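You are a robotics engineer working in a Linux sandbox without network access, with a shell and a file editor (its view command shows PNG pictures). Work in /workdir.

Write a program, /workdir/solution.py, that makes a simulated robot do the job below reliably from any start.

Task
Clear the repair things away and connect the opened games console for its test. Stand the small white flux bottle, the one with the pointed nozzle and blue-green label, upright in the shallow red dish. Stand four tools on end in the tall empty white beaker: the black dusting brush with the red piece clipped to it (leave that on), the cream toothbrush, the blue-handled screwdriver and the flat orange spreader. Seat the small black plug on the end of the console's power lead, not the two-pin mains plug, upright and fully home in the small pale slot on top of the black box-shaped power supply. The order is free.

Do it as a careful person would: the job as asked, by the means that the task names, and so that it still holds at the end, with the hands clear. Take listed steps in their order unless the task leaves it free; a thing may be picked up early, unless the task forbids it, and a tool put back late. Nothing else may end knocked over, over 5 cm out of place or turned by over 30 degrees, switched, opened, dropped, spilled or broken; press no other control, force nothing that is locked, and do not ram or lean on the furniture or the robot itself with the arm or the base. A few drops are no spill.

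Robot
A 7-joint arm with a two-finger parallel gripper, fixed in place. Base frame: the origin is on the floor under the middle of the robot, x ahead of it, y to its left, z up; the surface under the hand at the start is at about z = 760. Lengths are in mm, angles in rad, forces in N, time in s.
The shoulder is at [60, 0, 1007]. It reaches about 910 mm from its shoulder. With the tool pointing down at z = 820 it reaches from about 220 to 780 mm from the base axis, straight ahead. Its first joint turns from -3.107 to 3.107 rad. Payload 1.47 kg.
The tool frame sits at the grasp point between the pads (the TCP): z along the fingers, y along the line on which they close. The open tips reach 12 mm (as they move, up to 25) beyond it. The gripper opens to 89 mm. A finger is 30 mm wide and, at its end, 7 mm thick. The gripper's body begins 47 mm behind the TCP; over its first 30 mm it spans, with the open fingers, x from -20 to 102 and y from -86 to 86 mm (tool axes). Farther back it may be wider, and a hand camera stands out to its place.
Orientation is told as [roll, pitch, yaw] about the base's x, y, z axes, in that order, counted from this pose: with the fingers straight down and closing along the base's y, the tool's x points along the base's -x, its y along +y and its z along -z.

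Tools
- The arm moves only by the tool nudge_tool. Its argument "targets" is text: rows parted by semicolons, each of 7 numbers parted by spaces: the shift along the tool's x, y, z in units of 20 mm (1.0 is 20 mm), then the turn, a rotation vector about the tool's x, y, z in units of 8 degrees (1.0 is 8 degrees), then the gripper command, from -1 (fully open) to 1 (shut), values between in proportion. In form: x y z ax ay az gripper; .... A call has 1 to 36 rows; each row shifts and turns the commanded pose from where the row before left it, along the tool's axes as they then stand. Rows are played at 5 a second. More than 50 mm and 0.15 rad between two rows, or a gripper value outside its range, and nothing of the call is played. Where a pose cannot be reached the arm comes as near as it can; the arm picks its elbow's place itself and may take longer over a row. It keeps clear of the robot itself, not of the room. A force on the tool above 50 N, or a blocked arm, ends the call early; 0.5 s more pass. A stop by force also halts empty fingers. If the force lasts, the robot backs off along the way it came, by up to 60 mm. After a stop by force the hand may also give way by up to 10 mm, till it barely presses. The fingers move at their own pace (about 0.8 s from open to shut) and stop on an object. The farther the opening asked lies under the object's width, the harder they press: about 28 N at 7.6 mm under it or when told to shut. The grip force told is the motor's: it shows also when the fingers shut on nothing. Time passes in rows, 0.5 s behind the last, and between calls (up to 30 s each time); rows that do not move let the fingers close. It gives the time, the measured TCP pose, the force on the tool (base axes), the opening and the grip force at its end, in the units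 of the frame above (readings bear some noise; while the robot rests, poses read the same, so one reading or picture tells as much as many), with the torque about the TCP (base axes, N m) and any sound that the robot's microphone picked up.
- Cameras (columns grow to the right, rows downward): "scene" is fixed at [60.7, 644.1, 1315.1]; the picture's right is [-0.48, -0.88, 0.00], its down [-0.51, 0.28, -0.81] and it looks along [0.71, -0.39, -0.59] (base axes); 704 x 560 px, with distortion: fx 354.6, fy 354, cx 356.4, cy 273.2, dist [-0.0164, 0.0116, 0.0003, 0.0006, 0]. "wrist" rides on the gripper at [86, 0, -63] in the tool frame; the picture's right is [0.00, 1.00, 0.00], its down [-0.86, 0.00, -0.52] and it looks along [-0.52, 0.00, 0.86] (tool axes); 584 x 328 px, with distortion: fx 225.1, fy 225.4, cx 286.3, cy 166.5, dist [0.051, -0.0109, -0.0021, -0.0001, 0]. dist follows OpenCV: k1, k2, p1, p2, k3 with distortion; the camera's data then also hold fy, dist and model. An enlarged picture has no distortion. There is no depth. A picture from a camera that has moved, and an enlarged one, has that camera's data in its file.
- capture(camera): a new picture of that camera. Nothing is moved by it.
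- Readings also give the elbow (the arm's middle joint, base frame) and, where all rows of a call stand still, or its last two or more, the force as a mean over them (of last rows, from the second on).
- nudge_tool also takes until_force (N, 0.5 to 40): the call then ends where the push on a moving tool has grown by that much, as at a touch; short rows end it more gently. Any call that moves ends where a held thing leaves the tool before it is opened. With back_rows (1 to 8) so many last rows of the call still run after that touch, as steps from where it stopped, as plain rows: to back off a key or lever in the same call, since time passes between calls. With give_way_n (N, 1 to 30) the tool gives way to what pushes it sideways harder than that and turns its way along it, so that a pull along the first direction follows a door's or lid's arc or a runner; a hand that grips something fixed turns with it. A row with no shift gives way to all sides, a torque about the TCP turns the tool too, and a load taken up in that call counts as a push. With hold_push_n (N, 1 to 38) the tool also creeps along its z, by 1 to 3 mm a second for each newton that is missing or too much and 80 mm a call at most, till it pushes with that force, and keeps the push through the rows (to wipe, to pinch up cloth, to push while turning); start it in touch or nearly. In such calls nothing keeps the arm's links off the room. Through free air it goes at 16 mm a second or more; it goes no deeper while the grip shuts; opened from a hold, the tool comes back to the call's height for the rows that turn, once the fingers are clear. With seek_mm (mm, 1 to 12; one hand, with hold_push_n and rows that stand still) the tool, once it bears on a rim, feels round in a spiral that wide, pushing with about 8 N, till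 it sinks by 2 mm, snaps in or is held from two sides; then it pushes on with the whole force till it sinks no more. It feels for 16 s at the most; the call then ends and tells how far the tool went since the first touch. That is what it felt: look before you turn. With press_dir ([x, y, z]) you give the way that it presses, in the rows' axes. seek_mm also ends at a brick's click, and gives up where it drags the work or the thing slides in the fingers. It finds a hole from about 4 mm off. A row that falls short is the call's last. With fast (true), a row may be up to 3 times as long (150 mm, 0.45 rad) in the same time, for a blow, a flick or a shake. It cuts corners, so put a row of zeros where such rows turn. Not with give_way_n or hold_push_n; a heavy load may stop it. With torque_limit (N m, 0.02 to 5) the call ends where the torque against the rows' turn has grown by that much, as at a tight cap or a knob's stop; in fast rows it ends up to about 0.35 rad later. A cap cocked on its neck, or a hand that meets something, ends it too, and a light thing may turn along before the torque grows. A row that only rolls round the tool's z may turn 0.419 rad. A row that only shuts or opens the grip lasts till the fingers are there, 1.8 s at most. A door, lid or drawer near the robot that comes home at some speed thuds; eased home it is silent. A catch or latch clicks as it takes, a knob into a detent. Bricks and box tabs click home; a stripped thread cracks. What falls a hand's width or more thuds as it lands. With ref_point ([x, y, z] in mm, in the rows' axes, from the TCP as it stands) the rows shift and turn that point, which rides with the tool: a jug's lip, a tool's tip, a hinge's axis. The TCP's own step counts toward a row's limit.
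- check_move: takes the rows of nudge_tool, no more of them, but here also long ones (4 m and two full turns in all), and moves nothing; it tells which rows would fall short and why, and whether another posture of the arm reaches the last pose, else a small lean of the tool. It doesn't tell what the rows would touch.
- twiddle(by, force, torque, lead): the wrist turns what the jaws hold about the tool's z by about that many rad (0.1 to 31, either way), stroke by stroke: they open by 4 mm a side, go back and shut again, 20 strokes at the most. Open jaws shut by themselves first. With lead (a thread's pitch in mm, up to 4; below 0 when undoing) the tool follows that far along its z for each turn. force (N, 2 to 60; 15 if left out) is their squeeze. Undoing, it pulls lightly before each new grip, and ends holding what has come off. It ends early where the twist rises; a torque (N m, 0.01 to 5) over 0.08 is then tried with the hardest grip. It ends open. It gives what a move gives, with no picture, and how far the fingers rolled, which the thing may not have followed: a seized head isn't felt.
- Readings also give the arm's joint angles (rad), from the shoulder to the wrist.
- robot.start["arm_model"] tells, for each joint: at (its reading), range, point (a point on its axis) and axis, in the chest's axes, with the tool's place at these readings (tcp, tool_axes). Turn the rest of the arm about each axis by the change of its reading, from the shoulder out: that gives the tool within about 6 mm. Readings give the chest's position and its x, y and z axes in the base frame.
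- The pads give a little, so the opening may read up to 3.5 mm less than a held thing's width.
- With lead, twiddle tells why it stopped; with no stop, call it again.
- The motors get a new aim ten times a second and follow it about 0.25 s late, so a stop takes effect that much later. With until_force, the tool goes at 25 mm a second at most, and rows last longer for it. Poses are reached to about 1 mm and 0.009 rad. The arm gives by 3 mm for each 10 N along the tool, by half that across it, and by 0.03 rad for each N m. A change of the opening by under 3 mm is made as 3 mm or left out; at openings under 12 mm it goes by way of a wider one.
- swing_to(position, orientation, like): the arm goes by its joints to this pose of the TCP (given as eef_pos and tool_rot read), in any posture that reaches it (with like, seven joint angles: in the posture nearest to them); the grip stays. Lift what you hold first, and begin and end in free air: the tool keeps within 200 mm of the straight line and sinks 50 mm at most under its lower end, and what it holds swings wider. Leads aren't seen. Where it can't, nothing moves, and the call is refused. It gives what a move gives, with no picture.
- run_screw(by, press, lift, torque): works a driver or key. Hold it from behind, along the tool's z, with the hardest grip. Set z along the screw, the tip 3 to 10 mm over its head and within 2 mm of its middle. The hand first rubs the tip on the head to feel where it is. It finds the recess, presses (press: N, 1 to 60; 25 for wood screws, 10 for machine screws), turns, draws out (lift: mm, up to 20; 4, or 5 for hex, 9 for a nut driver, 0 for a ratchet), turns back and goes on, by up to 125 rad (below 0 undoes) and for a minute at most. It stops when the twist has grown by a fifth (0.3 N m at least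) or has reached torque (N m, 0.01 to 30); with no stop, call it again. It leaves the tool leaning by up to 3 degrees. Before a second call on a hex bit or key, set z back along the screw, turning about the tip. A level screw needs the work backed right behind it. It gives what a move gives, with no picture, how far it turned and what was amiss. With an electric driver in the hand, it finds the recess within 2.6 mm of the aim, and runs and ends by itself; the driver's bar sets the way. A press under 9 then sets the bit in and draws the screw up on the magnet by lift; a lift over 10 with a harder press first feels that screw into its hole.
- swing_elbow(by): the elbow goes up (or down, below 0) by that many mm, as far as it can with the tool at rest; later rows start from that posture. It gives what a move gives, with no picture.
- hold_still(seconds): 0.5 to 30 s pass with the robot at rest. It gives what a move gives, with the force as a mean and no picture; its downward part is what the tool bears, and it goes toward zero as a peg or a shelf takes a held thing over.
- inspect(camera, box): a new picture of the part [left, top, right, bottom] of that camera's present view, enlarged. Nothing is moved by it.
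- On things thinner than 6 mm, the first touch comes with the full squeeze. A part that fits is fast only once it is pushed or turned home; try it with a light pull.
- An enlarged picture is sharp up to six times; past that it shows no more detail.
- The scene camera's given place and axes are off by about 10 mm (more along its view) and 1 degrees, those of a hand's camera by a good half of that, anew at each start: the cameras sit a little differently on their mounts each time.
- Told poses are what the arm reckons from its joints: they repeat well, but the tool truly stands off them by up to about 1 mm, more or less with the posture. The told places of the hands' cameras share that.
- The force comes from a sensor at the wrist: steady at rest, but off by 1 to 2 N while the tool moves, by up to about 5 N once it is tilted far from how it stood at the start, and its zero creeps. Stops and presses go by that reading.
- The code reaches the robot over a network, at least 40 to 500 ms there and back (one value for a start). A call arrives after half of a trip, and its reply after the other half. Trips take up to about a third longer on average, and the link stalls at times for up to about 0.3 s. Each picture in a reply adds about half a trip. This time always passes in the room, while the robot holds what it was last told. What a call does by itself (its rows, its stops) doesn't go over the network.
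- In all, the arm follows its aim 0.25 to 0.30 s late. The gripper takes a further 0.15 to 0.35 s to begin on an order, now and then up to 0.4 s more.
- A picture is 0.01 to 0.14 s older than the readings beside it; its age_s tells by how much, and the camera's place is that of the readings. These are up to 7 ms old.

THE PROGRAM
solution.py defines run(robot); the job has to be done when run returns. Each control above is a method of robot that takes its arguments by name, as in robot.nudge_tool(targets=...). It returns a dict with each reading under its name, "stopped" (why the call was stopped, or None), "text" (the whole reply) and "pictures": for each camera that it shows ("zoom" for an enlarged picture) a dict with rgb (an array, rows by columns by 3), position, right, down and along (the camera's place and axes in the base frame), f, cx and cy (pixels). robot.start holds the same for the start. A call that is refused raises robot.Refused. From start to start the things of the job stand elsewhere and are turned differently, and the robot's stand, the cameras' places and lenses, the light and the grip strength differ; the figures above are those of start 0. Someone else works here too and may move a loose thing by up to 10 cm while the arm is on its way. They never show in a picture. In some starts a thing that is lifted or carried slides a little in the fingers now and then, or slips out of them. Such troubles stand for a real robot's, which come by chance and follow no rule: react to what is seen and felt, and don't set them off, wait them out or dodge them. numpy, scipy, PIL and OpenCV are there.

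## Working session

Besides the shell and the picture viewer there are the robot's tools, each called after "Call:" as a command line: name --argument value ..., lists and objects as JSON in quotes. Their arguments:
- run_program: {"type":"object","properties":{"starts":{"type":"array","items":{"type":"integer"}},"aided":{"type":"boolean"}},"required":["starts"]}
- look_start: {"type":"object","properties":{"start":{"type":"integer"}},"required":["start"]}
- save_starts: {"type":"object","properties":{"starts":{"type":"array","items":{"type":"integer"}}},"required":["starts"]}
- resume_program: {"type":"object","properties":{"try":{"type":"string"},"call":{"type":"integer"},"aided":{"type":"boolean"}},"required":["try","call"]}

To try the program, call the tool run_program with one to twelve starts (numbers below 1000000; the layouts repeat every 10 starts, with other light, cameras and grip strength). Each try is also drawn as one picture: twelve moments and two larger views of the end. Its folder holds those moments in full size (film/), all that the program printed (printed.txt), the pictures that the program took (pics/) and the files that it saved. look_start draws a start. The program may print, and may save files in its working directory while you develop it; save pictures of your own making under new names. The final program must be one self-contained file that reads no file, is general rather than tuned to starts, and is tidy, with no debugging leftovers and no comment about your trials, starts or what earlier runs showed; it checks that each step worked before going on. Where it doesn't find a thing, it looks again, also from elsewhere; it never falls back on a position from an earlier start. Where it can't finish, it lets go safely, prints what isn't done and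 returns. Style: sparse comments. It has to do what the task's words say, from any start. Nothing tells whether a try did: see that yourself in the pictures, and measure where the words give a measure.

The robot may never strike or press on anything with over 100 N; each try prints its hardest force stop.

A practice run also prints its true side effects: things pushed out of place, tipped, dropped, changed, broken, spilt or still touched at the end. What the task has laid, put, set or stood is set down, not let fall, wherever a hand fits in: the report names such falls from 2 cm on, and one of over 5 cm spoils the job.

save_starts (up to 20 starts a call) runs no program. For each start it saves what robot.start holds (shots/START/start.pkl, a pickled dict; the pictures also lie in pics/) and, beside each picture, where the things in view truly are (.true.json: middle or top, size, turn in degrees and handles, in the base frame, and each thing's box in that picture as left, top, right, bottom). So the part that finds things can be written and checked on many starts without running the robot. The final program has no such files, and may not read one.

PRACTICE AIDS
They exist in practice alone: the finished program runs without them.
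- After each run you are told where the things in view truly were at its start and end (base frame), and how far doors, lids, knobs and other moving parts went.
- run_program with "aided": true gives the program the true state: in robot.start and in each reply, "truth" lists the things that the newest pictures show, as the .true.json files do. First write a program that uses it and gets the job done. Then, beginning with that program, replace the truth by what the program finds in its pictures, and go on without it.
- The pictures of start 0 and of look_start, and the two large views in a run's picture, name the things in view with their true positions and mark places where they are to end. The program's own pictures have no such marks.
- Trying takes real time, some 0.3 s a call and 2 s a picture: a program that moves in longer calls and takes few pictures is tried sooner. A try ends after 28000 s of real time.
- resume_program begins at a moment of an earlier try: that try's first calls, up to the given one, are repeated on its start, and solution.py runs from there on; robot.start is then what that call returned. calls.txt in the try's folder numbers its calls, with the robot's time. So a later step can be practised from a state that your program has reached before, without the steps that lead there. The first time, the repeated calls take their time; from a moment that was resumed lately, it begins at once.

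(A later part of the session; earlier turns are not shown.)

```bash
cd /workdir && cat dev/src/30_job.py
```

```text
# ---------------------------------------------------------------- the job

# Azimuth, radius and height of the camera, the side it looks from and the tilt of the hand.
SURVEY = ((77, 430, 1130, 25, 20), (64, 700, 1120, -20, 38), (40, 400, 1170, -70, 31), (28, 690, 1160, 40, 31),
          (2, 680, 1150, -45, 25), (-3, 380, 1170, 70, 31), (-36, 520, 1150, 0, 10))
TOOLS = {SPREADER: 'orange', SCREWDRIVER: 'blue', BRUSH: 'red', TOOTHBRUSH: 'shaded cream'}
STEP_OF = {DISH: BOTTLE, FALLEN_BOTTLE: BOTTLE, SUPPLY: PLUG}
ORDER = (SPREADER, SCREWDRIVER, BRUSH, PLUG, BOTTLE, TOOTHBRUSH)


def differ(a, b, distance, angle):
    return np.linalg.norm(a.p - b.p) > distance or Rotation.from_matrix(a.axes.T @ b.axes).magnitude() > angle


def avoiding(options, failed):
    return [replace(option, cost=option.cost + sum(not differ(option, other, 10, .18) for other in failed))
            for option in options]


class Job:
    def __init__(self, robot):
        self.bench = Bench()
        self.things = self.bench.things
        self.arm = Arm(robot, self.bench)
        self.done, self.stowed = set(), set()
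        self.surveys = 0
        self.side = None
        self.crowd = np.zeros((0, 3))

    # looking

    def look_over(self):
        """Pictures of the whole bench, each time from somewhat different places."""
        arm, views = self.arm, []
        self.bench.regard()
        if arm.load is None:
            arm.set_fingers(OPEN)
        for azimuth, radius, height, side, tilt in SURVEY[::-1 if arm.p[1] < 0 else 1]:
            azimuth = (azimuth + (0, 6, -4)[self.surveys % 3]) * DEG
            camera = at_height(SHOULDER + radius * heading(azimuth), height)
            poses = [(hand(azimuth + (side + swerve) * DEG, tilt * DEG), abs(swerve)) for swerve in (0, -20, 20)]
            with suppress(Trouble):
                arm.approach(arm.rank([Option(camera - axes @ CAMERA, axes, cost=cost / 10) for axes, cost in poses]))
                views.append(arm.look())
        self.surveys += 1
        if len(views) < 4:
            raise Trouble('the hand could not look over the bench')
        if arm.white is None:
            arm.mount_error = camera_error(views)
            arm.white = np.median([view.white for view in views], 0)
        return views

    def survey(self):
        bench, views = self.bench, self.look_over()
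        bench.outline(views)
        for shape in (BEAKER, DISH, SUPPLY, BOTTLE, FALLEN_BOTTLE, *TOOLS):
            if STEP_OF.get(shape, shape) not in self.done:
                starts = guesses(Sighting(shape, TABLE * UP, np.eye(3)), views, (150, -500), (1020, 950), 20)
                starts = [start for start in starts if bench.from_edge(start.place[None]) > 0]
                was = self.things.get(shape)
                seen = best_of(starts[:12], views, was)
                if seen is None and shape in self.stowed:
                    self.done.add(shape)
                elif seen or was:
                    self.things[shape] = seen or replace(was, score=0)
        bench.carve(views)
        for shape in (FALLEN_BOTTLE, *TOOLS):
            if shape.name in bench.touched and STEP_OF.get(shape, shape) not in self.done:
                self.search(shape, views)
        if BOTTLE in self.things and FALLEN_BOTTLE in self.things:
            del self.things[min(BOTTLE, FALLEN_BOTTLE, key=lambda shape: self.things[shape].score)]
        bench.carve(views)

    def search(self, shape, views):
        """A thing that has been handled may lie anyhow. What fits better than a flat one is seen from three sides."""
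        flat = max([seen.score for seen in self.things.values() if seen.shape.name == shape.name and not seen.tumbled],
                   default=0)
        tried = []
        for reach in (200,) if flat else (200, 450):
            found = [seen for seen in tumbles(shape, views, self.bench.touched[shape.name], reach)
                     if seen.score > max(flat, .25) + .07
                     and apart(seen.middle, self.known(BEAKER).place) > BEAKER_RADIUS]
            for first in found:
                if all(apart(first.middle, place) > 50 for place in tried):
                    tried.append(first.middle)
                    close = [self.look_down(first.middle, 240, 200, unit(heading(first.yaw + side) - 2 * UP))
                             for side in (-1.3, 0, 1.3)]
                    fits = [settle(seen, close, (3, 1.5)) for seen in found if apart(seen.middle, first.middle) <= 50]
                    best = max(fits, key=lambda seen: seen.score)
                    if best.score > .4:
                        self.things[shape] = best
                        return

    def holds(self, shape):
        return self.arm.load is not None and self.arm.load.shape is shape

    def known(self, shape):
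        if shape not in self.things:
            raise Trouble(f'the {shape.name} was not found')
        return self.things[shape]

    def look_down(self, place, distance, span=None, sight=-UP):
        """A picture of a place from nearly above it, past the fingers and what they hold."""
        arm = self.arm
        self.bench.regard()
        if arm.load is None and arm.opening < OPEN:
            arm.set_fingers(OPEN)
        ray = CAMERA_AXES @ unit(np.array([0, -.1, 1] if arm.load is None else [.4, -.2, 1]))
        options = []
        for azimuth, tilt in product(AROUND, (0, 25, 35, 45, 55)):
            axes = hand(azimuth, tilt * DEG)
            slant = (axes @ arm.load.axes)[2, 2] if self.holds(BOTTLE) else axes @ ray @ sight
            options.append(Option(place - axes @ (CAMERA + distance * ray), axes, cost=-20 * slant))
        least = min(option.cost for option in options)
        arm.approach(arm.rank([replace(option, cost=option.cost - least) for option in options]))
        view = arm.look(place, span)
        if arm.load is not None:
            self.measure_load(view)
            view.hide(arm.carried().solids())
        return view

    def locate(self, shape, view):
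        """Find a thing again near where it was, and if this picture does not show it, look from higher up."""
        was = self.known(shape)
        seen = find_near(was, view, 50 if shape is PLUG else 130)
        if seen is None and shape is not PLUG:
            view = self.look_down(was.place, 400)
            seen = find_near(was, view, 170)
        if seen is None:
            if shape in GRIPS:
                del self.things[shape]
            raise Trouble(f'the {shape.name} is not where it was')
        rim = rim_centre(view, seen.place + BEAKER_HEIGHT * UP) if shape is BEAKER else None
        self.things[shape] = seen if rim is None else replace(seen, place=at_height(rim, TABLE))
        return self.things[shape]

    def locate_socket_and_plug(self):
        """The lead holds the plug towards the console, either on top of the supply or on the bench beside it."""
        supply = self.known(SUPPLY)
        view = self.look_down(supply.point(SOCKET), 260, 230)
        socket = ring_centre(view, supply.point(SOCKET), 9)
        if socket is None:
            raise Trouble('the socket was not found')
        self.things[SUPPLY] = supply = replace(supply, place=supply.place + socket - supply.point(SOCKET))
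        view.hide([corners for shape, seen in self.things.items() if shape in TOOLS for corners in seen.solids()])
        upright = turn(UP * (supply.yaw + np.pi / 2))
        for middle, within in ((supply.point(SOCKET - [10, 0, 0]), 42), (at_height(socket, TABLE), 150)):
            plug = find_near(Sighting(PLUG, middle, upright), view, within)
            if plug is not None and plug.axes[:, 0] @ upright[:, 0] > .4:
                self.things[PLUG] = plug
                return socket, upright
        raise Trouble('the plug was not found')

    def measure_load(self, view):
        """Correct the way that a tool points in the fingers."""
        arm = self.arm
        told = arm.carried()
        if told.shape in TOOLS:
            seen = refine(told, [view], (3, 1.5, .7), told.axes.T[1:2], told.axes.T[2:], arm.grip.point)
            if seen.score > .3:
                arm.load = seen.held(arm.p, arm.axes)

    def check_beaker(self):
        """The tools that stand in the beaker. Also notes where they take up room."""
        for _ in range(2):
            was = self.known(BEAKER).place
            view = self.look_down(was + BEAKER_HEIGHT * UP, 240)
            if apart(self.locate(BEAKER, view).place, was) < 20:
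                break
        grid = np.mgrid[-48:49:3, -48:49:3, 48:136:6].reshape(3, -1).T.astype(float)
        radius = np.hypot(grid[:, 0], grid[:, 1])
        shown = {shape: (view.sample(colour, self.things[BEAKER].place + grid) > .5) & (radius < BEAKER_RADIUS)
                 for shape, colour in TOOLS.items()}
        inside = {shape for shape, cells in shown.items()
                  if cells[grid[:, 2] > 125].mean() > (.04 if shape is BRUSH else .003)}
        self.crowd = grid[(shown[SPREADER] | shown[SCREWDRIVER]) & (grid[:, 2] < 66 + 1.6 * radius)]
        self.bench.contents = grid[shown[BRUSH] & (grid[:, 2] > 100) & (BRUSH in inside)]
        self.bench.beaker_top = BEAKER_HEIGHT + (65 if TOOTHBRUSH in inside | self.stowed else 8)
        return inside - set(self.things)

    def check_dish(self):
        middle = self.known(DISH).place + DISH_FLOOR * UP
        view = self.look_down(middle, 330)
        bottle = refine(Sighting(BOTTLE, middle, np.eye(3)), [view], (3, 1.5, .8))
        view.hide(bottle.solids())
        dish = refine(self.things[DISH], [view], (3, 1.5, .8))
        both_show = bottle.score > BOTTLE.least and dish.score > DISH.least
        return {BOTTLE} if both_show and apart(bottle.place, dish.place) < 15 else set()

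    def check_socket(self):
        supply = self.known(SUPPLY)
        socket = supply.point(SOCKET)
        view = self.look_down(socket, 200, 80)
        top = barrel_centre(view, socket + BARREL_LENGTH * UP, -supply.axes[:, 1])
        return {PLUG} if ring_centre(view, socket, 6) is None and top is not None and apart(top, socket) < 6 else set()

    def review(self, shapes):
        """Look which of these things are where the job wants them."""
        self.done -= shapes
        for group, check in (({PLUG}, self.check_socket), ({BOTTLE}, self.check_dish), ({*TOOLS}, self.check_beaker)):
            if group & shapes:
                with self.caution():
                    self.done |= check() & shapes

    # handling

    def feel_down(self, p, back, slow=14.):
        """Go to `p` against the direction `back`, slowly at the end, and ease off from a touch."""
        arm = self.arm
        touched = (arm.p - p) @ back > slow + 2 and arm.move(p + slow * back, step=5, force=3.5)['stopped']
        touched = touched or arm.move(p, step=2, force=2.5)['stopped']
        if touched:
            arm.move(arm.p + 1.5 * back)
        return bool(touched)

    def close_on(self, option):
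        """Go down on a thing and grip it. True if it is in the fingers as planned."""
        arm, (seen, grip, tilt) = self.arm, option.note[:3]
        self.bench.touched[seen.shape.name] = seen.middle
        arm.move(option.p + option.way[0] * .55, option.axes, force=6 if seen.tumbled else None)
        self.feel_down(option.p, unit(option.way[0]))
        if np.linalg.norm(arm.p - option.p) > 5 + seen.tumbled * SPARE_DEPTH:
            return False
        short = ((seen.point(grip.point) - arm.p) @ arm.axes - grip.corner) * [1, 0, 1]
        arm.set_fingers(0)
        if abs(arm.gap - grip.width) > 6:
            return False
        load = gripped(seen.shape, grip, tilt)
        load = replace(load, place=load.place + short)
        if seen.shape in TOOLS:
            view = arm.look()
            squared = load.carried(arm.p, arm.axes)
            held = max((refine(start, [view], (3, 1.5, .7), squared.axes.T[1:2], pivot=grip.point)
                        for start in (squared, seen)), key=lambda sighting: sighting.score)
            rival = find_near(held, view, 130)
            if rival is not None and rival.score > held.score + .05 and apart(rival.place, held.place) > 12:
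                return False
            if grip.foot is not None and held.score < .3:
                return False
            load = held.held(arm.p, arm.axes)
        arm.load, arm.grip = load, grip
        return True

    def pick(self, shape, grips):
        """Take a thing up. Gives the pose in which the fingers closed on it."""
        arm, missed = self.arm, []
        for _ in range(6):
            self.bench.regard(but=shape)
            ranked = arm.rank(avoiding(grasps(self.known(shape), grips), missed), grips[0].opening)
            arm.set_fingers(grips[0].opening)
            planned = arm.approach(ranked)
            hover, span = arm.p, 110 if shape is PLUG else None
            seen = self.locate(shape, arm.look(self.things[shape].place, span))
            option = grasp(seen, *planned.note[1:])
            if differ(option, planned, 14, 10 * DEG) or np.linalg.norm(arm.p - hover) > 5:
                continue
            if self.close_on(option):
                del self.things[shape]
                arm.move(arm.p + (TABLE + 62 - seen.place[2]) * UP if shape is PLUG else arm.p + option.way[0])
                return option
            missed.append(option)
            arm.set_fingers(grips[0].opening)
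            arm.move(option.p + option.way[0])
            self.locate(shape, arm.look(seen.place, span))
        raise Trouble(f'the fingers could not take the {shape.name}')

    def bring(self, container, goals, failed=()):
        """Carry the load to just over a container, looking at it again on the way."""
        arm, was = self.arm, self.known(container)
        view = self.look_down(at_height(was.place, was.solids()[0][:, 2].max()), 270)
        origin = self.locate(container, view).place
        self.bench.regard(but=container, open_beaker=container is BEAKER)
        options = avoiding([goal.option(arm.load, origin) for goal in goals], failed)
        return arm.approach(arm.rank(options, arm.grip.width + 10))

    def let_go(self, clearance=14.):
        arm = self.arm
        arm.load = None
        arm.set_fingers(min(arm.gap + clearance, OPEN))
        arm.move(arm.p - 45 * arm.axes[:, 2] + 10 * UP, step=10)
        arm.move(arm.p + 40 * UP)

    def put_down(self):
        """Lay the load on a free patch of the bench where it is easy to take again."""
        arm, bench, shape = self.arm, self.bench, self.arm.load.shape
        bench.regard()
        grip, spots = GRIPS[shape][0], []
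        for radius, azimuth, swerve in product(range(300, 661, 45), np.arange(-60, 85, 6) * DEG, (0, -.6, .6)):
            place = at_height(SHOULDER + radius * heading(azimuth), TABLE)
            seen = Sighting(shape, place, turn(UP * (azimuth + swerve)))
            balls = seen.balls()
            room = np.minimum(bench.distance(balls[:, :3]), bench.from_edge(balls[:, :3]) - 40) - balls[:, 3]
            if room.min() > 15:
                cost = apart(place, arm.p) / 250 + 2 * ramp(room.min(), 60, 15) + abs(swerve)
                spots.append(replace(grasp(seen, grip, grip.tilts[0], 0, 0), cost=cost))
        # The hand rolls only so far. From there a thing that stood on its edge sinks flat by itself.
        upright_hand = -arm.grip.face * DEG
        flat = np.pi * round(upright_hand / np.pi)
        held, rest = lying(shape, np.clip(flat, upright_hand - .5, upright_hand + .5)), lying(shape, flat)
        laid = [(held.carried(spot.note[0].place - TABLE * UP, spot.note[0].axes), spot.cost)
                for spot in arm.rank(spots, grip.opening, batch=len(spots))]
        options = [Goal(seen.place, seen.axes, 60 * UP, cost).option(arm.load, 0) for seen, cost in laid]
        option = arm.approach(arm.rank(options, arm.grip.opening))
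        self.feel_down(option.p - 6 * UP, UP, 24)
        self.things[shape] = rest.carried(at_height(option.note.place, 0), option.note.axes @ held.axes.T)
        self.let_go(22)

    def turn_if_awkward(self, shape):
        """Lay a thing down elsewhere first if the hand cannot take it well by its end."""
        self.bench.regard(but=shape)
        ranked = (self.arm.rank(grasps(self.known(shape), grips), grips[0].opening)
                  for grips in (GRIPS[shape], TURNING_GRIPS[shape]))
        direct, turning = (options[0].cost if options else HOPELESS for options in ranked)
        if direct > max(3.5, turning + 1.5):
            self.pick(shape, TURNING_GRIPS[shape])
            self.put_down()

    def brush_side(self):
        """The side of the beaker that faces away from the hand when it brings the brush."""
        arm, grip = self.arm, GRIPS[BRUSH][0]
        load, origin = gripped(BRUSH, grip, grip.tilts[0]), self.known(BEAKER).place
        self.bench.regard(open_beaker=True)
        ranked = arm.rank([goal.option(load, origin) for goal in beaker_goals(BRUSH, grip, 0)], grip.width + 10)
        return ranked[0].note.side if ranked else 0.

    def rim_in_place(self):
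        view = self.arm.look()
        view.hide(self.arm.carried().solids())
        expected = self.things[BEAKER].place + BEAKER_HEIGHT * UP
        rim = rim_centre(view, expected)
        return rim is not None and apart(rim, expected) < 10

    def insert(self, option):
        """Lower a tool into the beaker, a little to one side if it meets something. True once it is down."""
        arm, along, drop = self.arm, unit(option.way[0]), option.note.drop
        back, across = unit(at_height(-option.axes[:, 2], 0)), option.axes[:, 1]
        for shift in np.array([(0, 0), (0, 3), (0, -3), (5, 0), (-4, 0), (-2, 5), (-2, -5)]) @ [back, across]:
            end = option.p + shift
            height = (arm.p - end) @ along
            if shift.any():
                arm.move(end + (height + 4) * along, step=2, force=3.5)
            if height > 65:
                if self.feel_down(end + 60 * along, along, 70):
                    continue
                if not self.rim_in_place():
                    return False
            self.feel_down(end - (drop == 0) * 3 * along, along, 40)
            if (arm.p - end) @ along + drop < 30:
                return True
        return False

    def push_plug(self, seat, axes):
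        """Push the plug down at this pose of the tool. True if it snaps in, or stands a light pull."""
        arm = self.arm
        arm.move(seat + 8 * UP, axes, 5)
        hanging = arm.force[2]
        touch = arm.move(seat - 8 * UP, axes, 1.5, 3)
        push = arm.move(at_height(seat, arm.p[2] - 22), step=2, force=20)
        if any('snap' in str(reply.get('heard')) for reply in (touch, push)):
            return True
        arm.move(arm.p + 3 * UP, step=.8)
        return arm.force[2] < hanging - 2

    # steps

    def stand_tool(self, shape):
        arm, failed = self.arm, []
        self.stowed.discard(shape)
        if self.side is None:
            self.side = self.brush_side()
        self.turn_if_awkward(shape)
        self.pick(shape, GRIPS[shape])
        goals = beaker_goals(shape, arm.grip, self.side)
        if len(self.crowd):
            balls, others = shape.balls(), cKDTree(self.crowd)
            goals = [replace(goal, cost=goal.cost + crowding(goal, balls, others)) for goal in goals]
        for _ in range(2):
            option = self.bring(BEAKER, goals, failed)
            if self.insert(option):
                self.side = option.note.side
                self.stowed.add(shape)
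                return self.let_go()
            failed.append(option)
            arm.move(option.p + option.way[0], step=8)
        raise Trouble(f'the {shape.name} does not go down into the beaker')

    def stand_bottle(self):
        arm = self.arm
        if FALLEN_BOTTLE in self.things:
            self.turn_if_awkward(FALLEN_BOTTLE)
            self.pick(FALLEN_BOTTLE, GRIPS[FALLEN_BOTTLE])
            arm.load = ON_ITS_SIDE.carried(arm.load.place, arm.load.axes)
        else:
            self.pick(BOTTLE, GRIPS[BOTTLE])
        # An early touch may be the dish's rim, so it only counts after a second look at the dish.
        for early in (10, 28, 28):
            option = self.bring(DISH, dish_goals())
            if self.feel_down(option.p - 10 * UP, UP, 36) and arm.p[2] - option.p[2] < early:
                self.things[BOTTLE] = Sighting(BOTTLE, self.things[DISH].place + DISH_FLOOR * UP, np.eye(3))
                return self.let_go(22)
            arm.move(option.p + option.way[0])
        raise Trouble('the flux bottle does not come down on the floor of the dish')

    def seat_plug(self):
        arm = self.arm
        socket, upright = self.locate_socket_and_plug()
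        taken = self.pick(PLUG, GRIPS[PLUG])
        axes = upright @ arm.load.axes.T
        barrel = expected = arm.load.point(BARREL_END)
        for offset in ((-.5, 0), (-.5, 0), (1.5, 0), (-2.5, 0), (0, 2), (0, -2), (3.5, 0), (-4, 0)):
            arm.move(socket + upright @ [9, 0, 12] - axes @ barrel, axes, 10)
            view = arm.look(socket, 60)
            ring = ring_centre(view, socket, 7)
            end = barrel_centre(view, arm.p + arm.axes @ expected, -upright[:, 0])
            if ring is None:
                break
            if end is not None:
                barrel = (end - arm.p) @ arm.axes
            if self.push_plug(ring + upright @ [*offset, 0] - axes @ barrel, axes):
                self.things[PLUG] = Sighting(PLUG, socket - BARREL_END, upright)
                return self.let_go(20)
            fingers_in_the_way = arm.p[2] - socket[2] < tip_reach(arm.gap) + 4
            arm.move(arm.p + 6 * UP, step=3, force=8)
            if fingers_in_the_way:
                break
        arm.move(at_height(taken.p, arm.p[2] + 5), taken.axes, 10, 12)
        raise Trouble('the plug does not go home')

    def free_hand(self):
        """Set down what the hand holds and take the hand out of the way."""
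        arm = self.arm
        if arm.load is not None and not self.holds(PLUG):
            with suppress(Trouble):
                self.put_down()
        with suppress(Trouble):
            if arm.load is not None:
                arm.move(at_height(arm.p, TABLE + 20), step=8, force=6 if self.holds(PLUG) else 3)
                self.let_go()
        with suppress(Trouble):
            if arm.p[2] < TABLE + 220:
                arm.move(arm.p - 30 * arm.axes[:, 2] + 70 * UP, step=10, force=8)

    @contextmanager
    def caution(self):
        try:
            yield
        except Trouble as trouble:
            print(f'Trouble: {trouble}.')
            self.free_hand()

    def work_on(self, shape, survey_first):
        step = {BOTTLE: self.stand_bottle, PLUG: self.seat_plug}.get(shape, lambda: self.stand_tool(shape))
        for attempt in range(4):
            with self.caution():
                if survey_first or attempt:
                    self.survey()
                if shape in self.done:
                    return
                step()
            self.review({shape})
            if shape in self.done:
                return

    def run(self):
        for _ in range(2):
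            fresh = False
            for shape in ORDER:
                if shape not in self.done:
                    self.work_on(shape, not fresh)
                    fresh = shape in self.done
            self.review(self.done & {PLUG, BOTTLE})
            if len(self.done) == len(ORDER):
                break
        left = [shape.name for shape in ORDER if shape not in self.done]
        print(f'Not done: {", ".join(left)}.' if left else 'All done.')


def run(robot):
    Job(robot).run()
```

```bash
cd /workdir && cat dev/x_collect.py dev/x_resume.py dev/overlay.py dev/t32.py dev/rl.sh; ls; ls runs 2>/dev/null | tail -30
```

```text
_f = None
_CASES = {'027_start51': (480, -230, 950), '027_start59': (596.8, 64.5, 966.4), '027_start52': (577, 98, 960), '027_start50': (659, 222, 954)}
_run2 = run
def run(robot):
    global _FROM, _TOUCHED
    f = robot.capture(camera='wrist')['pictures']['wrist']['f']
    _FROM = min(_CASES, key=lambda r: abs(_pk.load(open('/workdir/runs/%s/start.pkl' % r, 'rb'))['pictures']['wrist']['f'] - f)); _TOUCHED = {'brush': _CASES[_FROM]}
    _run2(robot)
ORDER = (BRUSH,)
_run1 = run
def run(robot):
    first = _pk.load(open('/workdir/runs/%s/start.pkl' % _FROM, 'rb'))
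    now = dict(robot.start); robot.start = dict(first)
    init = Job.__init__
    def init2(self, r):
        init(self, r); self.arm.call('capture', camera='wrist'); self.arm.call('hold_still', seconds=.5); self.bench.touched.update({k: np.array(v, float) for k, v in _TOUCHED.items()})
    Job.__init__ = init2
    _run1(robot)


# ======== DEV OVERLAY (not part of the final program)
import pickle as _pk, time as _time, traceback as _tb
np.set_printoptions(precision=1, suppress=True, linewidth=200)
_LOG = open('log.txt', 'w'); _T = {}; _N = [0, 0, 0.]
_NAMES = {'beaker': 'water beaker', 'flux bottle': 'flux bottle', 'spreader': 'paste spreader', 'screwdriver': 'torx screwdriver', 'toothbrush': 'toothbrush', 'dish': 'screw dish', 'brush': 'dusting brush', 'power supply': 'console power supply', 'plug': 'console lead plug'}
def _log(*a): print(*a, file=_LOG, flush=True)
def _tr(name):
    t = _T.get(_NAMES[name]); return '' if t is None else 'TRUE %s yaw %s tilt %s z %s' % (t['centre'], t['yaw'], t['tilt'], t['foot_top_z'])
def _s(x):
    if isinstance(x, Sighting): return '%s@%s yaw %.0f pitch %.0f sc %.2f' % (x.shape.name, x.place, x.yaw / DEG, np.arcsin(np.clip(-x.axes[2, 0], -1, 1)) / DEG, x.score) + (' TUMBLED mid %s tilt %.0f' % (x.middle, np.arccos(np.clip(x.axes[2, 2], -1, 1)) / DEG) if x.tumbled else '')
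    if isinstance(x, Option):
        n = x.note
        n = 'grip%s face %s dir %s %s' % (np.array(n[1].point), n[1].face, n[1].direction, n[2:]) if isinstance(n, tuple) else ('goal %s drop %s side %.0f c%.1f' % (n.place, n.drop, n.side / DEG, n.cost) if isinstance(n, Goal) else '')
        return 'opt %s z%s cost %.1f %s q%s' % (x.p, np.array2string(x.axes[:, 2], precision=2), x.cost, n, x.posture)
    if isinstance(x, Shape): return x.name
    if isinstance(x, (list, tuple, set)): return '[%s]' % ', '.join(map(_s, list(x)[:4])) if len(x) < 5 else '[%d]' % len(x) + (_s(x[0]) if isinstance(x, list) and isinstance(x[0], Sighting) else '')
    if isinstance(x, View): return 'v%s' % getattr(x, 'n', '?')
    if isinstance(x, (Grip, Job, Arm, Goal)): return ''
    return str(x)
_call = Arm.call
def _call2(self, control, **k):
    robot = self.robot
    class P:
        Refused = robot.Refused
        def __getattr__(s, name):
            def f(**kk):
                try: r = getattr(robot, name)(**kk)
                except robot.Refused as e: _N[0] += 1; _log('    #%d %s REFUSED %s' % (_N[0], name, e), self.p, np.array2string(self.q, precision=2), np.array(kk.get('position', 0)), np.array2string(np.array(kk.get('like', 0)), precision=2)); raise
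                _N[0] += 1
                for t in r.get('truth') or []:
                    if 'centre' in t: _T[t['name']] = t
                if 'pictures' in r and r['pictures']: _P[0] = list(r['pictures'].values())[0]
                if 'eef_pos' in r and name not in ('capture', 'inspect'):
                    ex = (' STOP ' + r['stopped'][:60] if r['stopped'] else '') + (' HEARD %s' % r['heard'] if r.get('heard') else '') + (' SHORT' if 'short' in r['text'] else '')
                    if name == 'swing_to' and np.abs(np.array(k['like']) - r['joint angles']).max() > .25: ex += ' POSTURE %s vs %s' % (np.array(r['joint angles']), np.array(k['like']))
                    _log('    #%d t%.0f %s%s %s F%s gap %.1f%s' % (_N[0], r['time'], name[:5], '!%g' % k['until_force'] if 'until_force' in k else '', np.array(r['eef_pos']), np.array(r['wrist_force']), r['finger_gap'], ex))
                elif name == 'check_move' and r.get('would fall short'): _log('    #%d check %s' % (_N[0], r['would fall short']))
                return r
            return f
    self.robot = P()
    try: return _call(self, control, **k)
    finally: self.robot = robot
_P = [None]
Arm.call = _call2
_look = Arm.look
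def _look2(self, *a, **k):
    v = _look(self, *a, **k); _N[1] += 1; v.n = _N[1]
    _pk.dump(dict(_P[0], tcp=self.p, R=self.axes, gap=self.gap, white=self.white, err=self.mount_error, truth=dict(_T), load=None if self.load is None else (self.load.shape.name, self.load.place, self.load.axes),
                  things={s.name: (t.place, t.axes) for s, t in self.bench.things.items() if s is not FALLEN_BOTTLE}), open('v%02d.pkl' % v.n, 'wb'))
    _log('    look v%d' % v.n)
    t = self.load and _T.get(_NAMES[self.load.shape.name])
    if t:
        c = self.carried(); corners = np.vstack([x[2] for x in c.shape.parts[:1 if c.shape is BOTTLE else 9]]); mid = (corners.min(0) + corners.max(0)) / 2
        if c.shape is BOTTLE: mid[2] = 43
        _log('    HAND v%d %s true-est (thing axes) %s tilt true %s est %.0f' % (v.n, c.shape.name, (np.array(t['centre']) - c.point(mid)) @ c.axes, t['tilt'], np.arccos(np.clip(c.axes[2, 2], -1, 1)) / DEG))
    return v
Arm.look = _look2
def _wrap(owner, name, head=False):
    f = owner[name] if isinstance(owner, dict) else getattr(owner, name)
    def g(*a, **k):
        t0 = _time.process_time()
        if head: _log('%s %s (#%d)' % (name.upper(), ' '.join(_s(x) for x in a[:2]), _N[0]))
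        try: r = f(*a, **k)
        except Trouble as e: _log('  %s TROUBLE %s' % (name, e)); raise
        sh = [x for x in a if isinstance(x, Shape)]
        if r is not None or not head: _log('  %s(%s) -> %s %s [%.1fs]' % (name, ' '.join(_s(x) for x in a[:2]).strip(), _s(r), _tr(sh[0].name) if sh else '', _time.process_time() - t0))
        return r
    if isinstance(owner, dict): owner[name] = g
    else: setattr(owner, name, g)
for _n in ('ring_centre', 'barrel_centre', 'rim_centre', 'camera_error'):
    if _n in globals(): _wrap(globals(), _n)
for _n in ('survey', 'stand_tool', 'stand_bottle', 'seat_plug', 'pick', 'free_hand', 'bring', 'put_down', 'review', 'turn_over'):
    if hasattr(Job, _n): _wrap(Job, _n, True)
for _n in ('check_beaker', 'check_dish', 'check_socket', 'brush_side', 'push_plug', 'insert', 'close_on'):
    if hasattr(Job, _n): _wrap(Job, _n)
_wrap(globals(), 'tumbles')
_se = Job.search
def _se2(self, shape, views):
    _log('SEARCH', shape.name, self.bench.touched[shape.name]); _se(self, shape, views); _log('  search ->', _s(self.things.get(shape)), _tr(shape.name))
Job.search = _se2
_ta = Job.turn_if_awkward
def _ta2(self, shape):
    self.bench.regard(but=shape); r = [self.arm.rank(grasps(self.known(shape), g), g[0].opening) for g in (GRIPS[shape], TURNING_GRIPS[shape])]
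    _log('  direct/turning', [round(x[0].cost, 1) if x else None for x in r]); _ta(self, shape)
Job.turn_if_awkward = _ta2
_bo = best_of
def best_of(starts, views, *a):
    t0 = _time.process_time(); r = _bo(starts, views, *a); starts = starts or [x for x in a[:1] if x]
    if starts: _log('  find(%s %s) -> %s %s [%.1fs]' % (starts[0].shape.name + ('-fallen' if starts[0].shape is FALLEN_BOTTLE else ''), _s(views), _s(r), _tr(starts[0].shape.name), _time.process_time() - t0))
    return r
_app = Arm.approach
def _app2(self, ranked):
    o = _app(self, ranked)
    if o.way or o.cost > 1: _log('  chose', _s(o), 'of', len(ranked), 'no.', ranked.index(o))
    return o
Arm.approach = _app2
_ml = Job.measure_load
def _ml2(self, *a, **k):
    arm = self.arm; before = arm.load; r = _ml(self, *a, **k)
    if arm.load is not None: _log('  load', _s(arm.load.carried(arm.p, arm.axes)), 'moved', before.axes.T @ (arm.load.place - before.place), 'turned %.1f' % (Rotation.from_matrix(before.axes.T @ arm.load.axes).magnitude() / DEG), _tr(arm.load.shape.name))
    return r
Job.measure_load = _ml2
_cb = Job.check_beaker
def _cb2(self):
    r = _cb(self); b = _T.get('water beaker')
    for n in ('paste spreader', 'torx screwdriver', 'dusting brush', 'toothbrush'):
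        t = _T.get(n)
        if b and t and t['centre'][2] > 790: d = np.array(t['centre']) - b['centre']; _log('    IN %s r %.0f dir %.0f yaw %s tilt %s z %s' % (n, np.hypot(*d[:2]), bearing(d) / DEG, t['yaw'], t['tilt'], t['foot_top_z']))
    return r
Job.check_beaker = _cb2
_run = run
def run(robot):
    _pk.dump(robot.start, open('start.pkl', 'wb'))
    try: _run(robot)
    except Exception: _log(_tb.format_exc()); raise
exec(open('/workdir/dev/lab.py').read())
class R: pass
def rebuild(run,ns):
    r=R(); r.start=pickle.load(open(glob.glob('/workdir/runs/%s*/start.pkl'%run)[0],'rb')); j=Job(r); V=[RV(run,n) for n in ns]
    j.look_over=lambda:V; j.survey(); return j,V
if __name__=='__main__':
    j,V=rebuild('029_start50',range(10,17))
    j.things.pop(BOTTLE,None); s=tumbles(FALLEN_BOTTLE,V,np.array([500,200,800.]),200)[0]; j.things[FALLEN_BOTTLE]=s; j.bench.carve(V); j.bench.regard(but=FALLEN_BOTTLE)
    print(s.middle,s.yaw/DEG,j.things[BEAKER].place)
    for name,G,op in (('body',middle_grips(33,10),66),('body-15',middle_grips(33,-10),66),('body faces',all_round(middle_grips(33,10,-10),17.5,20),66),('body faces 50',all_round(middle_grips(33,10,-10),17.5,20),52),('neck',middle_grips(24,-46),66),('neck48',middle_grips(24,-46),48),('direct',GRIPS[FALLEN_BOTTLE],70),('direct52',GRIPS[FALLEN_BOTTLE],52)):
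        r=j.arm.rank(grasps(s,G),op); print(name,[(round(o.cost,1),o.note[1].face,o.note[1].direction,o.note[2:]) for o in r[:3]])
#!/bin/bash
# compact log of handling
grep -v -E "swing|find\((beaker|dish|power|spre|screwd|tooth|flux)|look v|check \[|rim_c|camera_e|REVIEW|FREE_H|check_beaker|stand_tool TR" /workdir/runs/$1/log.txt | sed -E 's/ qNone//; s/ +/ /g; s/np.float64//g; s/ q\[[^]]*\]//; s/\.0,/,/g; s/\.0\]/]/g; s/ \[[0-9.]*s\]$//; s/stopped in row [0-9]*: the //; s/force on the tool changed.*//' | cut -c1-${2:-170}
dev
pics
runs
shots
solution.py
start0
v
027_start58
027_start59
028_start50
028_start51
028_start52
028_start54
028_start56
028_start59
029_start50
029_start51
029_start52
029_start53
029_start55
029_start57
029_start58
029_start59
030_start50
031_start55
031_start57
031_start59
032_start50
032_start51
032_start53
032_start54
032_start56
032_start57
033_start51
034_start59
035_start52
036_start50
```

```bash
cd /workdir && dev/rl.sh 036_start50 200 | head -70; ls runs/036_start50; cat dev/show.py dev/lab.py
```

```text
 #2 t177 hold_ [ 418.5 163.4 1036.4] F[ 0.4 -0.1 0.1] gap 88.8
SURVEY (#2)
 #3 t179 nudge [ 418.5 163.4 1036.4] F[0.5 0. 0.1] gap 88.8
 find(brush [7]) -> brush@[565.4 104.4 760. ] yaw -23 pitch -0 sc 0.48 TRUE [594, 91, 772] yaw -113.0 tilt 4 z [760, 784]
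SEARCH brush [ 480. -230. 950.]
 tumbles(brush [7]) -> [8]brush@[ 698.1 -106.2 772.4] yaw 171 pitch 36 sc 0.35 TUMBLED mid [ 685.7 -114.3 757.1] tilt 91 TRUE [594, 91, 772] yaw -113.0 tilt 4 z [760, 784]
 search -> brush@[565.4 104.4 760. ] yaw -23 pitch -0 sc 0.48 TRUE [594, 91, 772] yaw -113.0 tilt 4 z [760, 784]
STAND_TOOL brush (#24)
 brush_side() -> 8.63937979737193
 direct/turning [None, (7.7)]
PICK brush (#24)
 #25 t245 nudge [ 421.1 -262.4 1073.2] F[ 0.3 0.2 -0.1] gap 47.5
 chose opt [608.2 85. 802. ] z[ 0.51 0.46 -0.73] cost 7.7 grip[41.5 11.9 2.5] face 30 dir 0 (25, 16, 0) of 43 no. 0
 find(brush [v8]) -> brush@[559.7 106.1 760. ] yaw -24 pitch -0 sc 0.46 TRUE [594, 91, 772] yaw -113.0 tilt 4 z [760, 784]
 #30 t251 nudge [585.2 71.3 859.6] F[ 0.5 0.4 -0.1] gap 47.5
 #31 t254 nudge!3.5 [598.1 82. 815. ] F[0.4 0.4 0.1] gap 47.5
 #32 t256 nudge!2.5 [601.9 85.6 801.5] F[ 0.6 0.3 -0.1] gap 47.5
 #33 t258 nudge [602. 85.6 802.1] F[ 0.5 0.2 -0.1] gap 0.0
 close_on(opt [602. 85.7 802. ] z[ 0.52 0.45 -0.73] cost 6.9 grip[41.5 11.9 2.5] face 30 dir 0 (25, 16, 0)) -> False
 #34 t260 nudge [602. 85.6 802. ] F[ 0.5 0.1 -0.1] gap 48.0
 #35 t262 nudge [569.9 59.1 906.2] F[ 0.5 0.1 -0.2] gap 48.0
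 find(brush [v9]) -> brush@[559.2 114.2 760. ] yaw -25 pitch -0 sc 0.48 TRUE [593, 100, 769] yaw -116.0 tilt 0 z [760, 779]
 #37 t264 nudge [570.2 59.3 905.9] F[ 0.6 0.4 -0.2] gap 48.0
 chose opt [607.2 89.4 796.1] z[ 0.12 0.48 -0.87] cost 7.7 grip[65.1 16.5 2.5] face 30 dir 180 (0, 16, 0) of 19 no. 0
 find(brush [v10]) -> brush@[564.4 114.9 760. ] yaw -26 pitch -0 sc 0.59 TRUE [593, 100, 769] yaw -116.0 tilt 0 z [760, 779]
 #43 t274 nudge [607.9 74.1 858.2] F[ 0.3 0.2 -0.1] gap 48.0
 #44 t277 nudge!3.5 [611.5 86.1 808.5] F[ 0.4 0.3 -0.1] gap 48.0
 #45 t279 nudge!2.5 [611.9 88.3 799.4] F[0.5 0.1 0. ] gap 48.0 STOP 
 #46 t280 nudge [611.8 87.9 800.4] F[ 0.1 0.3 -0.2] gap 48.0
 #47 t282 nudge [611.8 88. 800.5] F[0.2 0.2 0. ] gap 0.0
 close_on(opt [612.1 89.6 796.1] z[ 0.13 0.48 -0.87] cost 6.6 grip[65.1 16.5 2.5] face 30 dir 180 (0, 16, 0)) -> False
 #48 t284 nudge [611.8 88. 800.5] F[ 0.3 0.2 -0.1] gap 48.0
 #49 t286 nudge [603.5 60.3 907.6] F[ 0.1 0.4 -0.3] gap 48.0
 find(brush [v11]) -> brush@[563.9 113.7 760. ] yaw -25 pitch -0 sc 0.60 TRUE [593, 100, 769] yaw -116.0 tilt 0 z [760, 779]
 #51 t288 nudge [603.8 60.4 908. ] F[ 0.2 0.2 -0.4] gap 48.0
 chose opt [606. 92.8 802. ] z[ 0.53 0.44 -0.73] cost 8.9 grip[41.5 11.9 2.5] face 30 dir 0 (25, 16, 0) of 14 no. 0
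 find(brush [v12]) -> brush@[558.3 113.5 760. ] yaw -25 pitch -0 sc 0.47 TRUE [593, 100, 769] yaw -116.0 tilt 0 z [760, 779]
 #60 t302 nudge [582.8 78.5 858.7] F[ 0. -0.4 -0.1] gap 48.0
 #61 t305 nudge!3.5 [596.5 89.6 815.6] F[0.5 0. 0.1] gap 48.0
 #62 t307 nudge!2.5 [601.1 92.6 802. ] F[ 0.6 0.2 -0.1] gap 48.0
 #63 t309 nudge [601.1 92.5 802. ] F[ 0.3 0.2 -0.4] gap 0.0
 close_on(opt [600.4 92.8 802. ] z[ 0.53 0.44 -0.73] cost 6.9 grip[41.5 11.9 2.5] face 30 dir 0 (25, 16, 0)) -> False
 #64 t311 nudge [601.1 92.5 802. ] F[0.3 0.2 0. ] gap 47.5
 #65 t313 nudge [568.7 66.5 905.1] F[ 0.5 0.1 -0.1] gap 47.5
 find(brush [v13]) -> None TRUE [594, 112, 769] yaw -138.0 tilt 0 z [760, 779]
 #67 t315 nudge [568.7 66.5 905.1] F[ 0.5 0.3 -0.2] gap 88.8
 find(brush [v14]) -> brush@[573. 135.7 760. ] yaw -48 pitch -0 sc 0.65 TRUE [594, 112, 769] yaw -138.0 tilt 0 z [760, 779]
 #71 t322 nudge [ 511.5 126.4 1066.4] F[ 0.3 -0.1 -0.1] gap 47.5
 chose opt [622.3 85.2 799.8] z[ 0.14 0.48 -0.86] cost 10.9 grip[77.8 18.9 2.5] face 30 dir 180 (10, 8, 0) of 7 no. 0
 find(brush [v15]) -> brush@[572.3 136.5 760. ] yaw -48 pitch -0 sc 0.64 TRUE [594, 112, 769] yaw -138.0 tilt 0 z [760, 779]
 #77 t334 nudge [616. 69.8 861.8] F[ 0.4 0. -0.2] gap 47.5
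 #78 t338 nudge!3.5 [619.3 82. 813.3] F[0.2 0.1 0. ] gap 47.5
 #79 t340 nudge!2.5 [621.7 84.5 799.7] F[ 0. -0.1 -0.2] gap 47.5
 #80 t342 nudge [621.8 84.7 799.9] F[-0.1 -0.2 -0.2] gap 0.0
 close_on(opt [621. 85.4 799.8] z[ 0.15 0.48 -0.86] cost 6.2 grip[77.8 18.9 2.5] face 30 dir 180 (10, 8, 0)) -> False
 #81 t344 nudge [621.8 84.7 799.9] F[ 0.1 0.1 -0.1] gap 47.5
 #82 t346 nudge [612.1 57.2 911.6] F[-0.2 -0.2 -0.1] gap 47.5
 find(brush [v16]) -> brush@[572.9 136.7 760. ] yaw -48 pitch -0 sc 0.63 TRUE [594, 112, 769] yaw -138.0 tilt 0 z [760, 779]
 #84 t348 nudge [612.2 57.3 911.5] F[ 0.1 -0.1 -0.2] gap 47.5
 chose opt [624. 88.4 801.5] z[ 0.19 0.53 -0.83] cost 11.3 grip[77.8 18.9 2.5] face 30 dir 180 (10, -16, 0) of 5 no. 0
 find(brush [v17]) -> brush@[571.7 135.5 760. ] yaw -47 pitch -0 sc 0.64 TRUE [594, 112, 769] yaw -138.0 tilt 0 z [760, 779]
 #88 t352 nudge [618. 70.7 861.9] F[ 0. -0.3 -0.7] gap 47.5
 #89 t355 nudge!3.5 [622.4 84.8 815.9] F[ 0.1 0.4 -0.3] gap 47.5
 #90 t357 nudge!2.5 [623.6 88.7 800.6] F[ 0. -0.1 -0.5] gap 47.5
 #91 t359 nudge [623.6 88.6 800.6] F[ 0. 0.1 -0.5] gap 0.0
 close_on(opt [623.9 88.4 801.5] z[ 0.18 0.53 -0.83] cost 6.2 grip[77.8 18.9 2.5] face 30 dir 180 (10, -16, 0)) -> False
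 #92 t361 nudge [623.7 88.7 800.9] F[ 0.1 0.1 -0.5] gap 48.0
 #93 t363 nudge [613.7 56. 912.2] F[ 0.2 -0.2 -0.3] gap 48.0
 find(brush [v18]) -> brush@[571.8 133.7 760. ] yaw -45 pitch -0 sc 0.65 TRUE [596, 111, 769] yaw -136.0 tilt 0 z [760, 779]
 #95 t365 nudge [613.8 56.1 911.9] F[ 0. -0.2 -0.3] gap 48.0
calls.txt
film
film.png
log.txt
pics
printed.txt
solution.py
start.pkl
v01.pkl
v02.pkl
v03.pkl
v04.pkl
v05.pkl
v06.pkl
v07.pkl
v08.pkl
v09.pkl
v10.pkl
v11.pkl
v12.pkl
v13.pkl
v14.pkl
v15.pkl
v16.pkl
v17.pkl
v18.pkl
v19.pkl
v20.pkl
v21.pkl
v22.pkl
v23.pkl
v24.pkl
v25.pkl
v26.pkl
v27.pkl
v28.pkl
v29.pkl
v30.pkl
v31.pkl
v32.pkl
v33.pkl
v34.pkl
v35.pkl
v36.pkl
v37.pkl
v38.pkl
v39.pkl
v40.pkl
v41.pkl
v42.pkl
v43.pkl
v44.pkl
v45.pkl
v46.pkl
v47.pkl
v48.pkl
v49.pkl
v50.pkl
v51.pkl
v52.pkl
v53.pkl
v54.pkl
v55.pkl
v56.pkl
v57.pkl
v58.pkl
v59.pkl
v60.pkl
v61.pkl
v62.pkl
v63.pkl
v64.pkl
v65.pkl
v66.pkl
v67.pkl
v68.pkl
v69.pkl
v70.pkl
v71.pkl
v72.pkl
v73.pkl
v74.pkl
v75.pkl
v76.pkl
v77.pkl
exec(open('/workdir/dev/lab.py').read())
ims=[]
for a in sys.argv[2:]:
    run,ns=a.split(':')
    for n in ns.split(','):
        c=n.endswith('c'); p=n.endswith('p'); v=RV(run,int(n.rstrip('cp')))
        ims.append(draw(v,[] if p else [v.load and v.load.carried(v.tcp,v.tool)],classes(v) if c else None))
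tile(ims,int(sys.argv[1]),'/workdir/v/m.png')
import glob,pickle,time,sys,os
for f in sorted(glob.glob('/workdir/dev/src/[0-2]*.py')): exec(compile(open(f).read(),f,'exec'))
np.set_printoptions(precision=2,suppress=True,linewidth=170)
def LV(f,gap=89,white=None):
    d=pickle.load(open(f+'.pkl','rb')); v=View(d,d['R'],white); v.tcp,v.tool=d['tcp'],d['R']; v.hide([v.tcp+c@v.tool.T for c in finger_solids(d.get("gap",gap),3)]); return v
def survey(d,cal=True):
    V=[LV(f'{d}/s{i}') for i in range(7)]
    if cal:
        if not os.path.exists(d+'/cal.npy'): np.save(d+'/cal.npy',camera_error(V))
        e=np.load(d+'/cal.npy')
        for v in V: v.correct(e)
    return V
def TR(d): return pickle.load(open(d+'/truth.pkl','rb'))
DIRS=sorted(glob.glob('/workdir/runs/014_*'))
PAL={'wood':(30,50,80),'grey':(110,110,110),'pale':(255,255,255),'cream':(120,255,255),'orange':(0,140,255),'red':(0,0,255),'blue':(255,0,0),'teal':(200,200,0)}
def classes(v):
    im=np.zeros(v.rgb.shape,float)
    for k,c in PAL.items():
        w=np.nan_to_num(v.colour(k))[...,None]; im=im*(1-w)+w*np.array(c)
    im[v.clear==0]=im[v.clear==0]*.3+(60,0,60)
    return im.astype(np.uint8)
def tile(ims,nc,out):
    H=max(i.shape[0] for i in ims); W=max(i.shape[1] for i in ims); M=np.zeros((-(-len(ims)//nc)*H,nc*W,3),np.uint8)
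    for k,i in enumerate(ims): M[k//nc*H:k//nc*H+i.shape[0],k%nc*W:k%nc*W+i.shape[1]]=i if i.ndim==3 else i[...,None]
    cv2.imwrite(out,M)
def S_(shape,p,a=0): return Sighting(shape,p,turn(UP*a))
def truth_of(shape,T):
    g=lambda n,k='centre':at_height(T[n][k],TABLE)
    y=lambda n,o=0:(T[n]['yaw']+o)*DEG
    m={'beaker':'water beaker','flux bottle':'flux bottle','spreader':'paste spreader','screwdriver':'torx screwdriver','toothbrush':'toothbrush'}
    if shape.name in m: return S_(shape,g(m[shape.name]),0 if shape.round else y(m[shape.name]))
    if shape.name=='dish': return S_(shape,g('screw dish_top','top'))
    if shape.name=='brush': a=y('dusting brush',90); return S_(shape,g('dusting brush')+turn(UP*a)@[-31.9,-3,0],a)
    if shape.name=='power supply': return S_(shape,g('console power supply'),y('console power supply',180))
    if shape.name=='plug': a=y('console lead plug',180); return S_(shape,g('console lead plug')-heading(a)*8.1,a)
def err(s,t): 
    if s is None: return 'NONE'
    d=turn(-UP*t.yaw)@(s.place-t.place); return '%5.1f %5.1f %4.0f %.2f'%(d[0],d[1],wrap(s.yaw-t.yaw)/DEG,s.score)
for f in sorted(glob.glob('/workdir/dev/src/[3-9]*.py')): exec(compile(open(f).read(),f,'exec'))
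SH={s.name:s for s in globals().copy().values() if isinstance(s,Shape) and s is not FALLEN_BOTTLE}
def RV(run,n,hide_load=False):
    d=pickle.load(open(glob.glob('/workdir/runs/%s*/v%02d.pkl'%(run,n))[0],'rb')); v=View(d,d['R'],d['white']); v.correct(d['err']); v.tcp,v.tool=d['tcp'],d['R']; v.hide([v.tcp+c@v.tool.T for c in finger_solids(d['gap'],1)])
    v.d=d; v.T=d['truth']; v.things={SH[k]:Sighting(SH[k],*t) for k,t in d['things'].items()}; v.load=d['load'] and Sighting(SH[d['load'][0]],*d['load'][1:]); v.label='%s v%d'%(run,n)
    if hide_load and v.load: v.hide(v.load.carried(v.tcp,v.tool).solids())
    return v
def draw(v,seen=(),im=None,colour=(0,255,0)):
    im=v.rgb[...,::-1].copy() if im is None else im
    for s in seen:
        if s is None: continue
        for c in s.solids(): cv2.polylines(im,[cv2.convexHull(np.round(v.project(c)*8).astype(np.int32))],True,colour,1,cv2.LINE_AA,3)
    cv2.putText(im,getattr(v,'label',''),(4,14),0,.5,(0,255,255),1); return im
def scatter(sets,xr,yr,label='',S=380):
    im=np.full((S,S,3),255,np.uint8); px=lambda x,y:(int((x-xr[0])/(xr[1]-xr[0])*S),int(S-(y-yr[0])/(yr[1]-yr[0])*S))
    for x in np.arange(xr[0],xr[1],xr[2]): cv2.line(im,px(x,yr[0]),px(x,yr[1]),(225,225,225)); cv2.putText(im,'%.3g'%round(x,3),px(x,yr[0]),0,.35,(0,0,0))
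    for y in np.arange(yr[0],yr[1],yr[2]): cv2.line(im,px(xr[0],y),px(xr[1],y),(225,225,225)); cv2.putText(im,'%.3g'%round(y,3),px(xr[0],y),0,.35,(0,0,0))
    for X,Y,c in sets:
        for x,y in zip(X,Y): cv2.circle(im,px(x,y),1,c,-1)
    cv2.putText(im,label,(40,14),0,.5,(0,0,0)); return im

def find(shape,V): return best_of(guesses(Sighting(shape,TABLE*UP,np.eye(3)),V,(150,-500),(1020,950),8),V)
```

```bash
cd /workdir && python3 dev/show.py 2 036_start50:8p,10p,14p,4p
```

```text
(no output)
```

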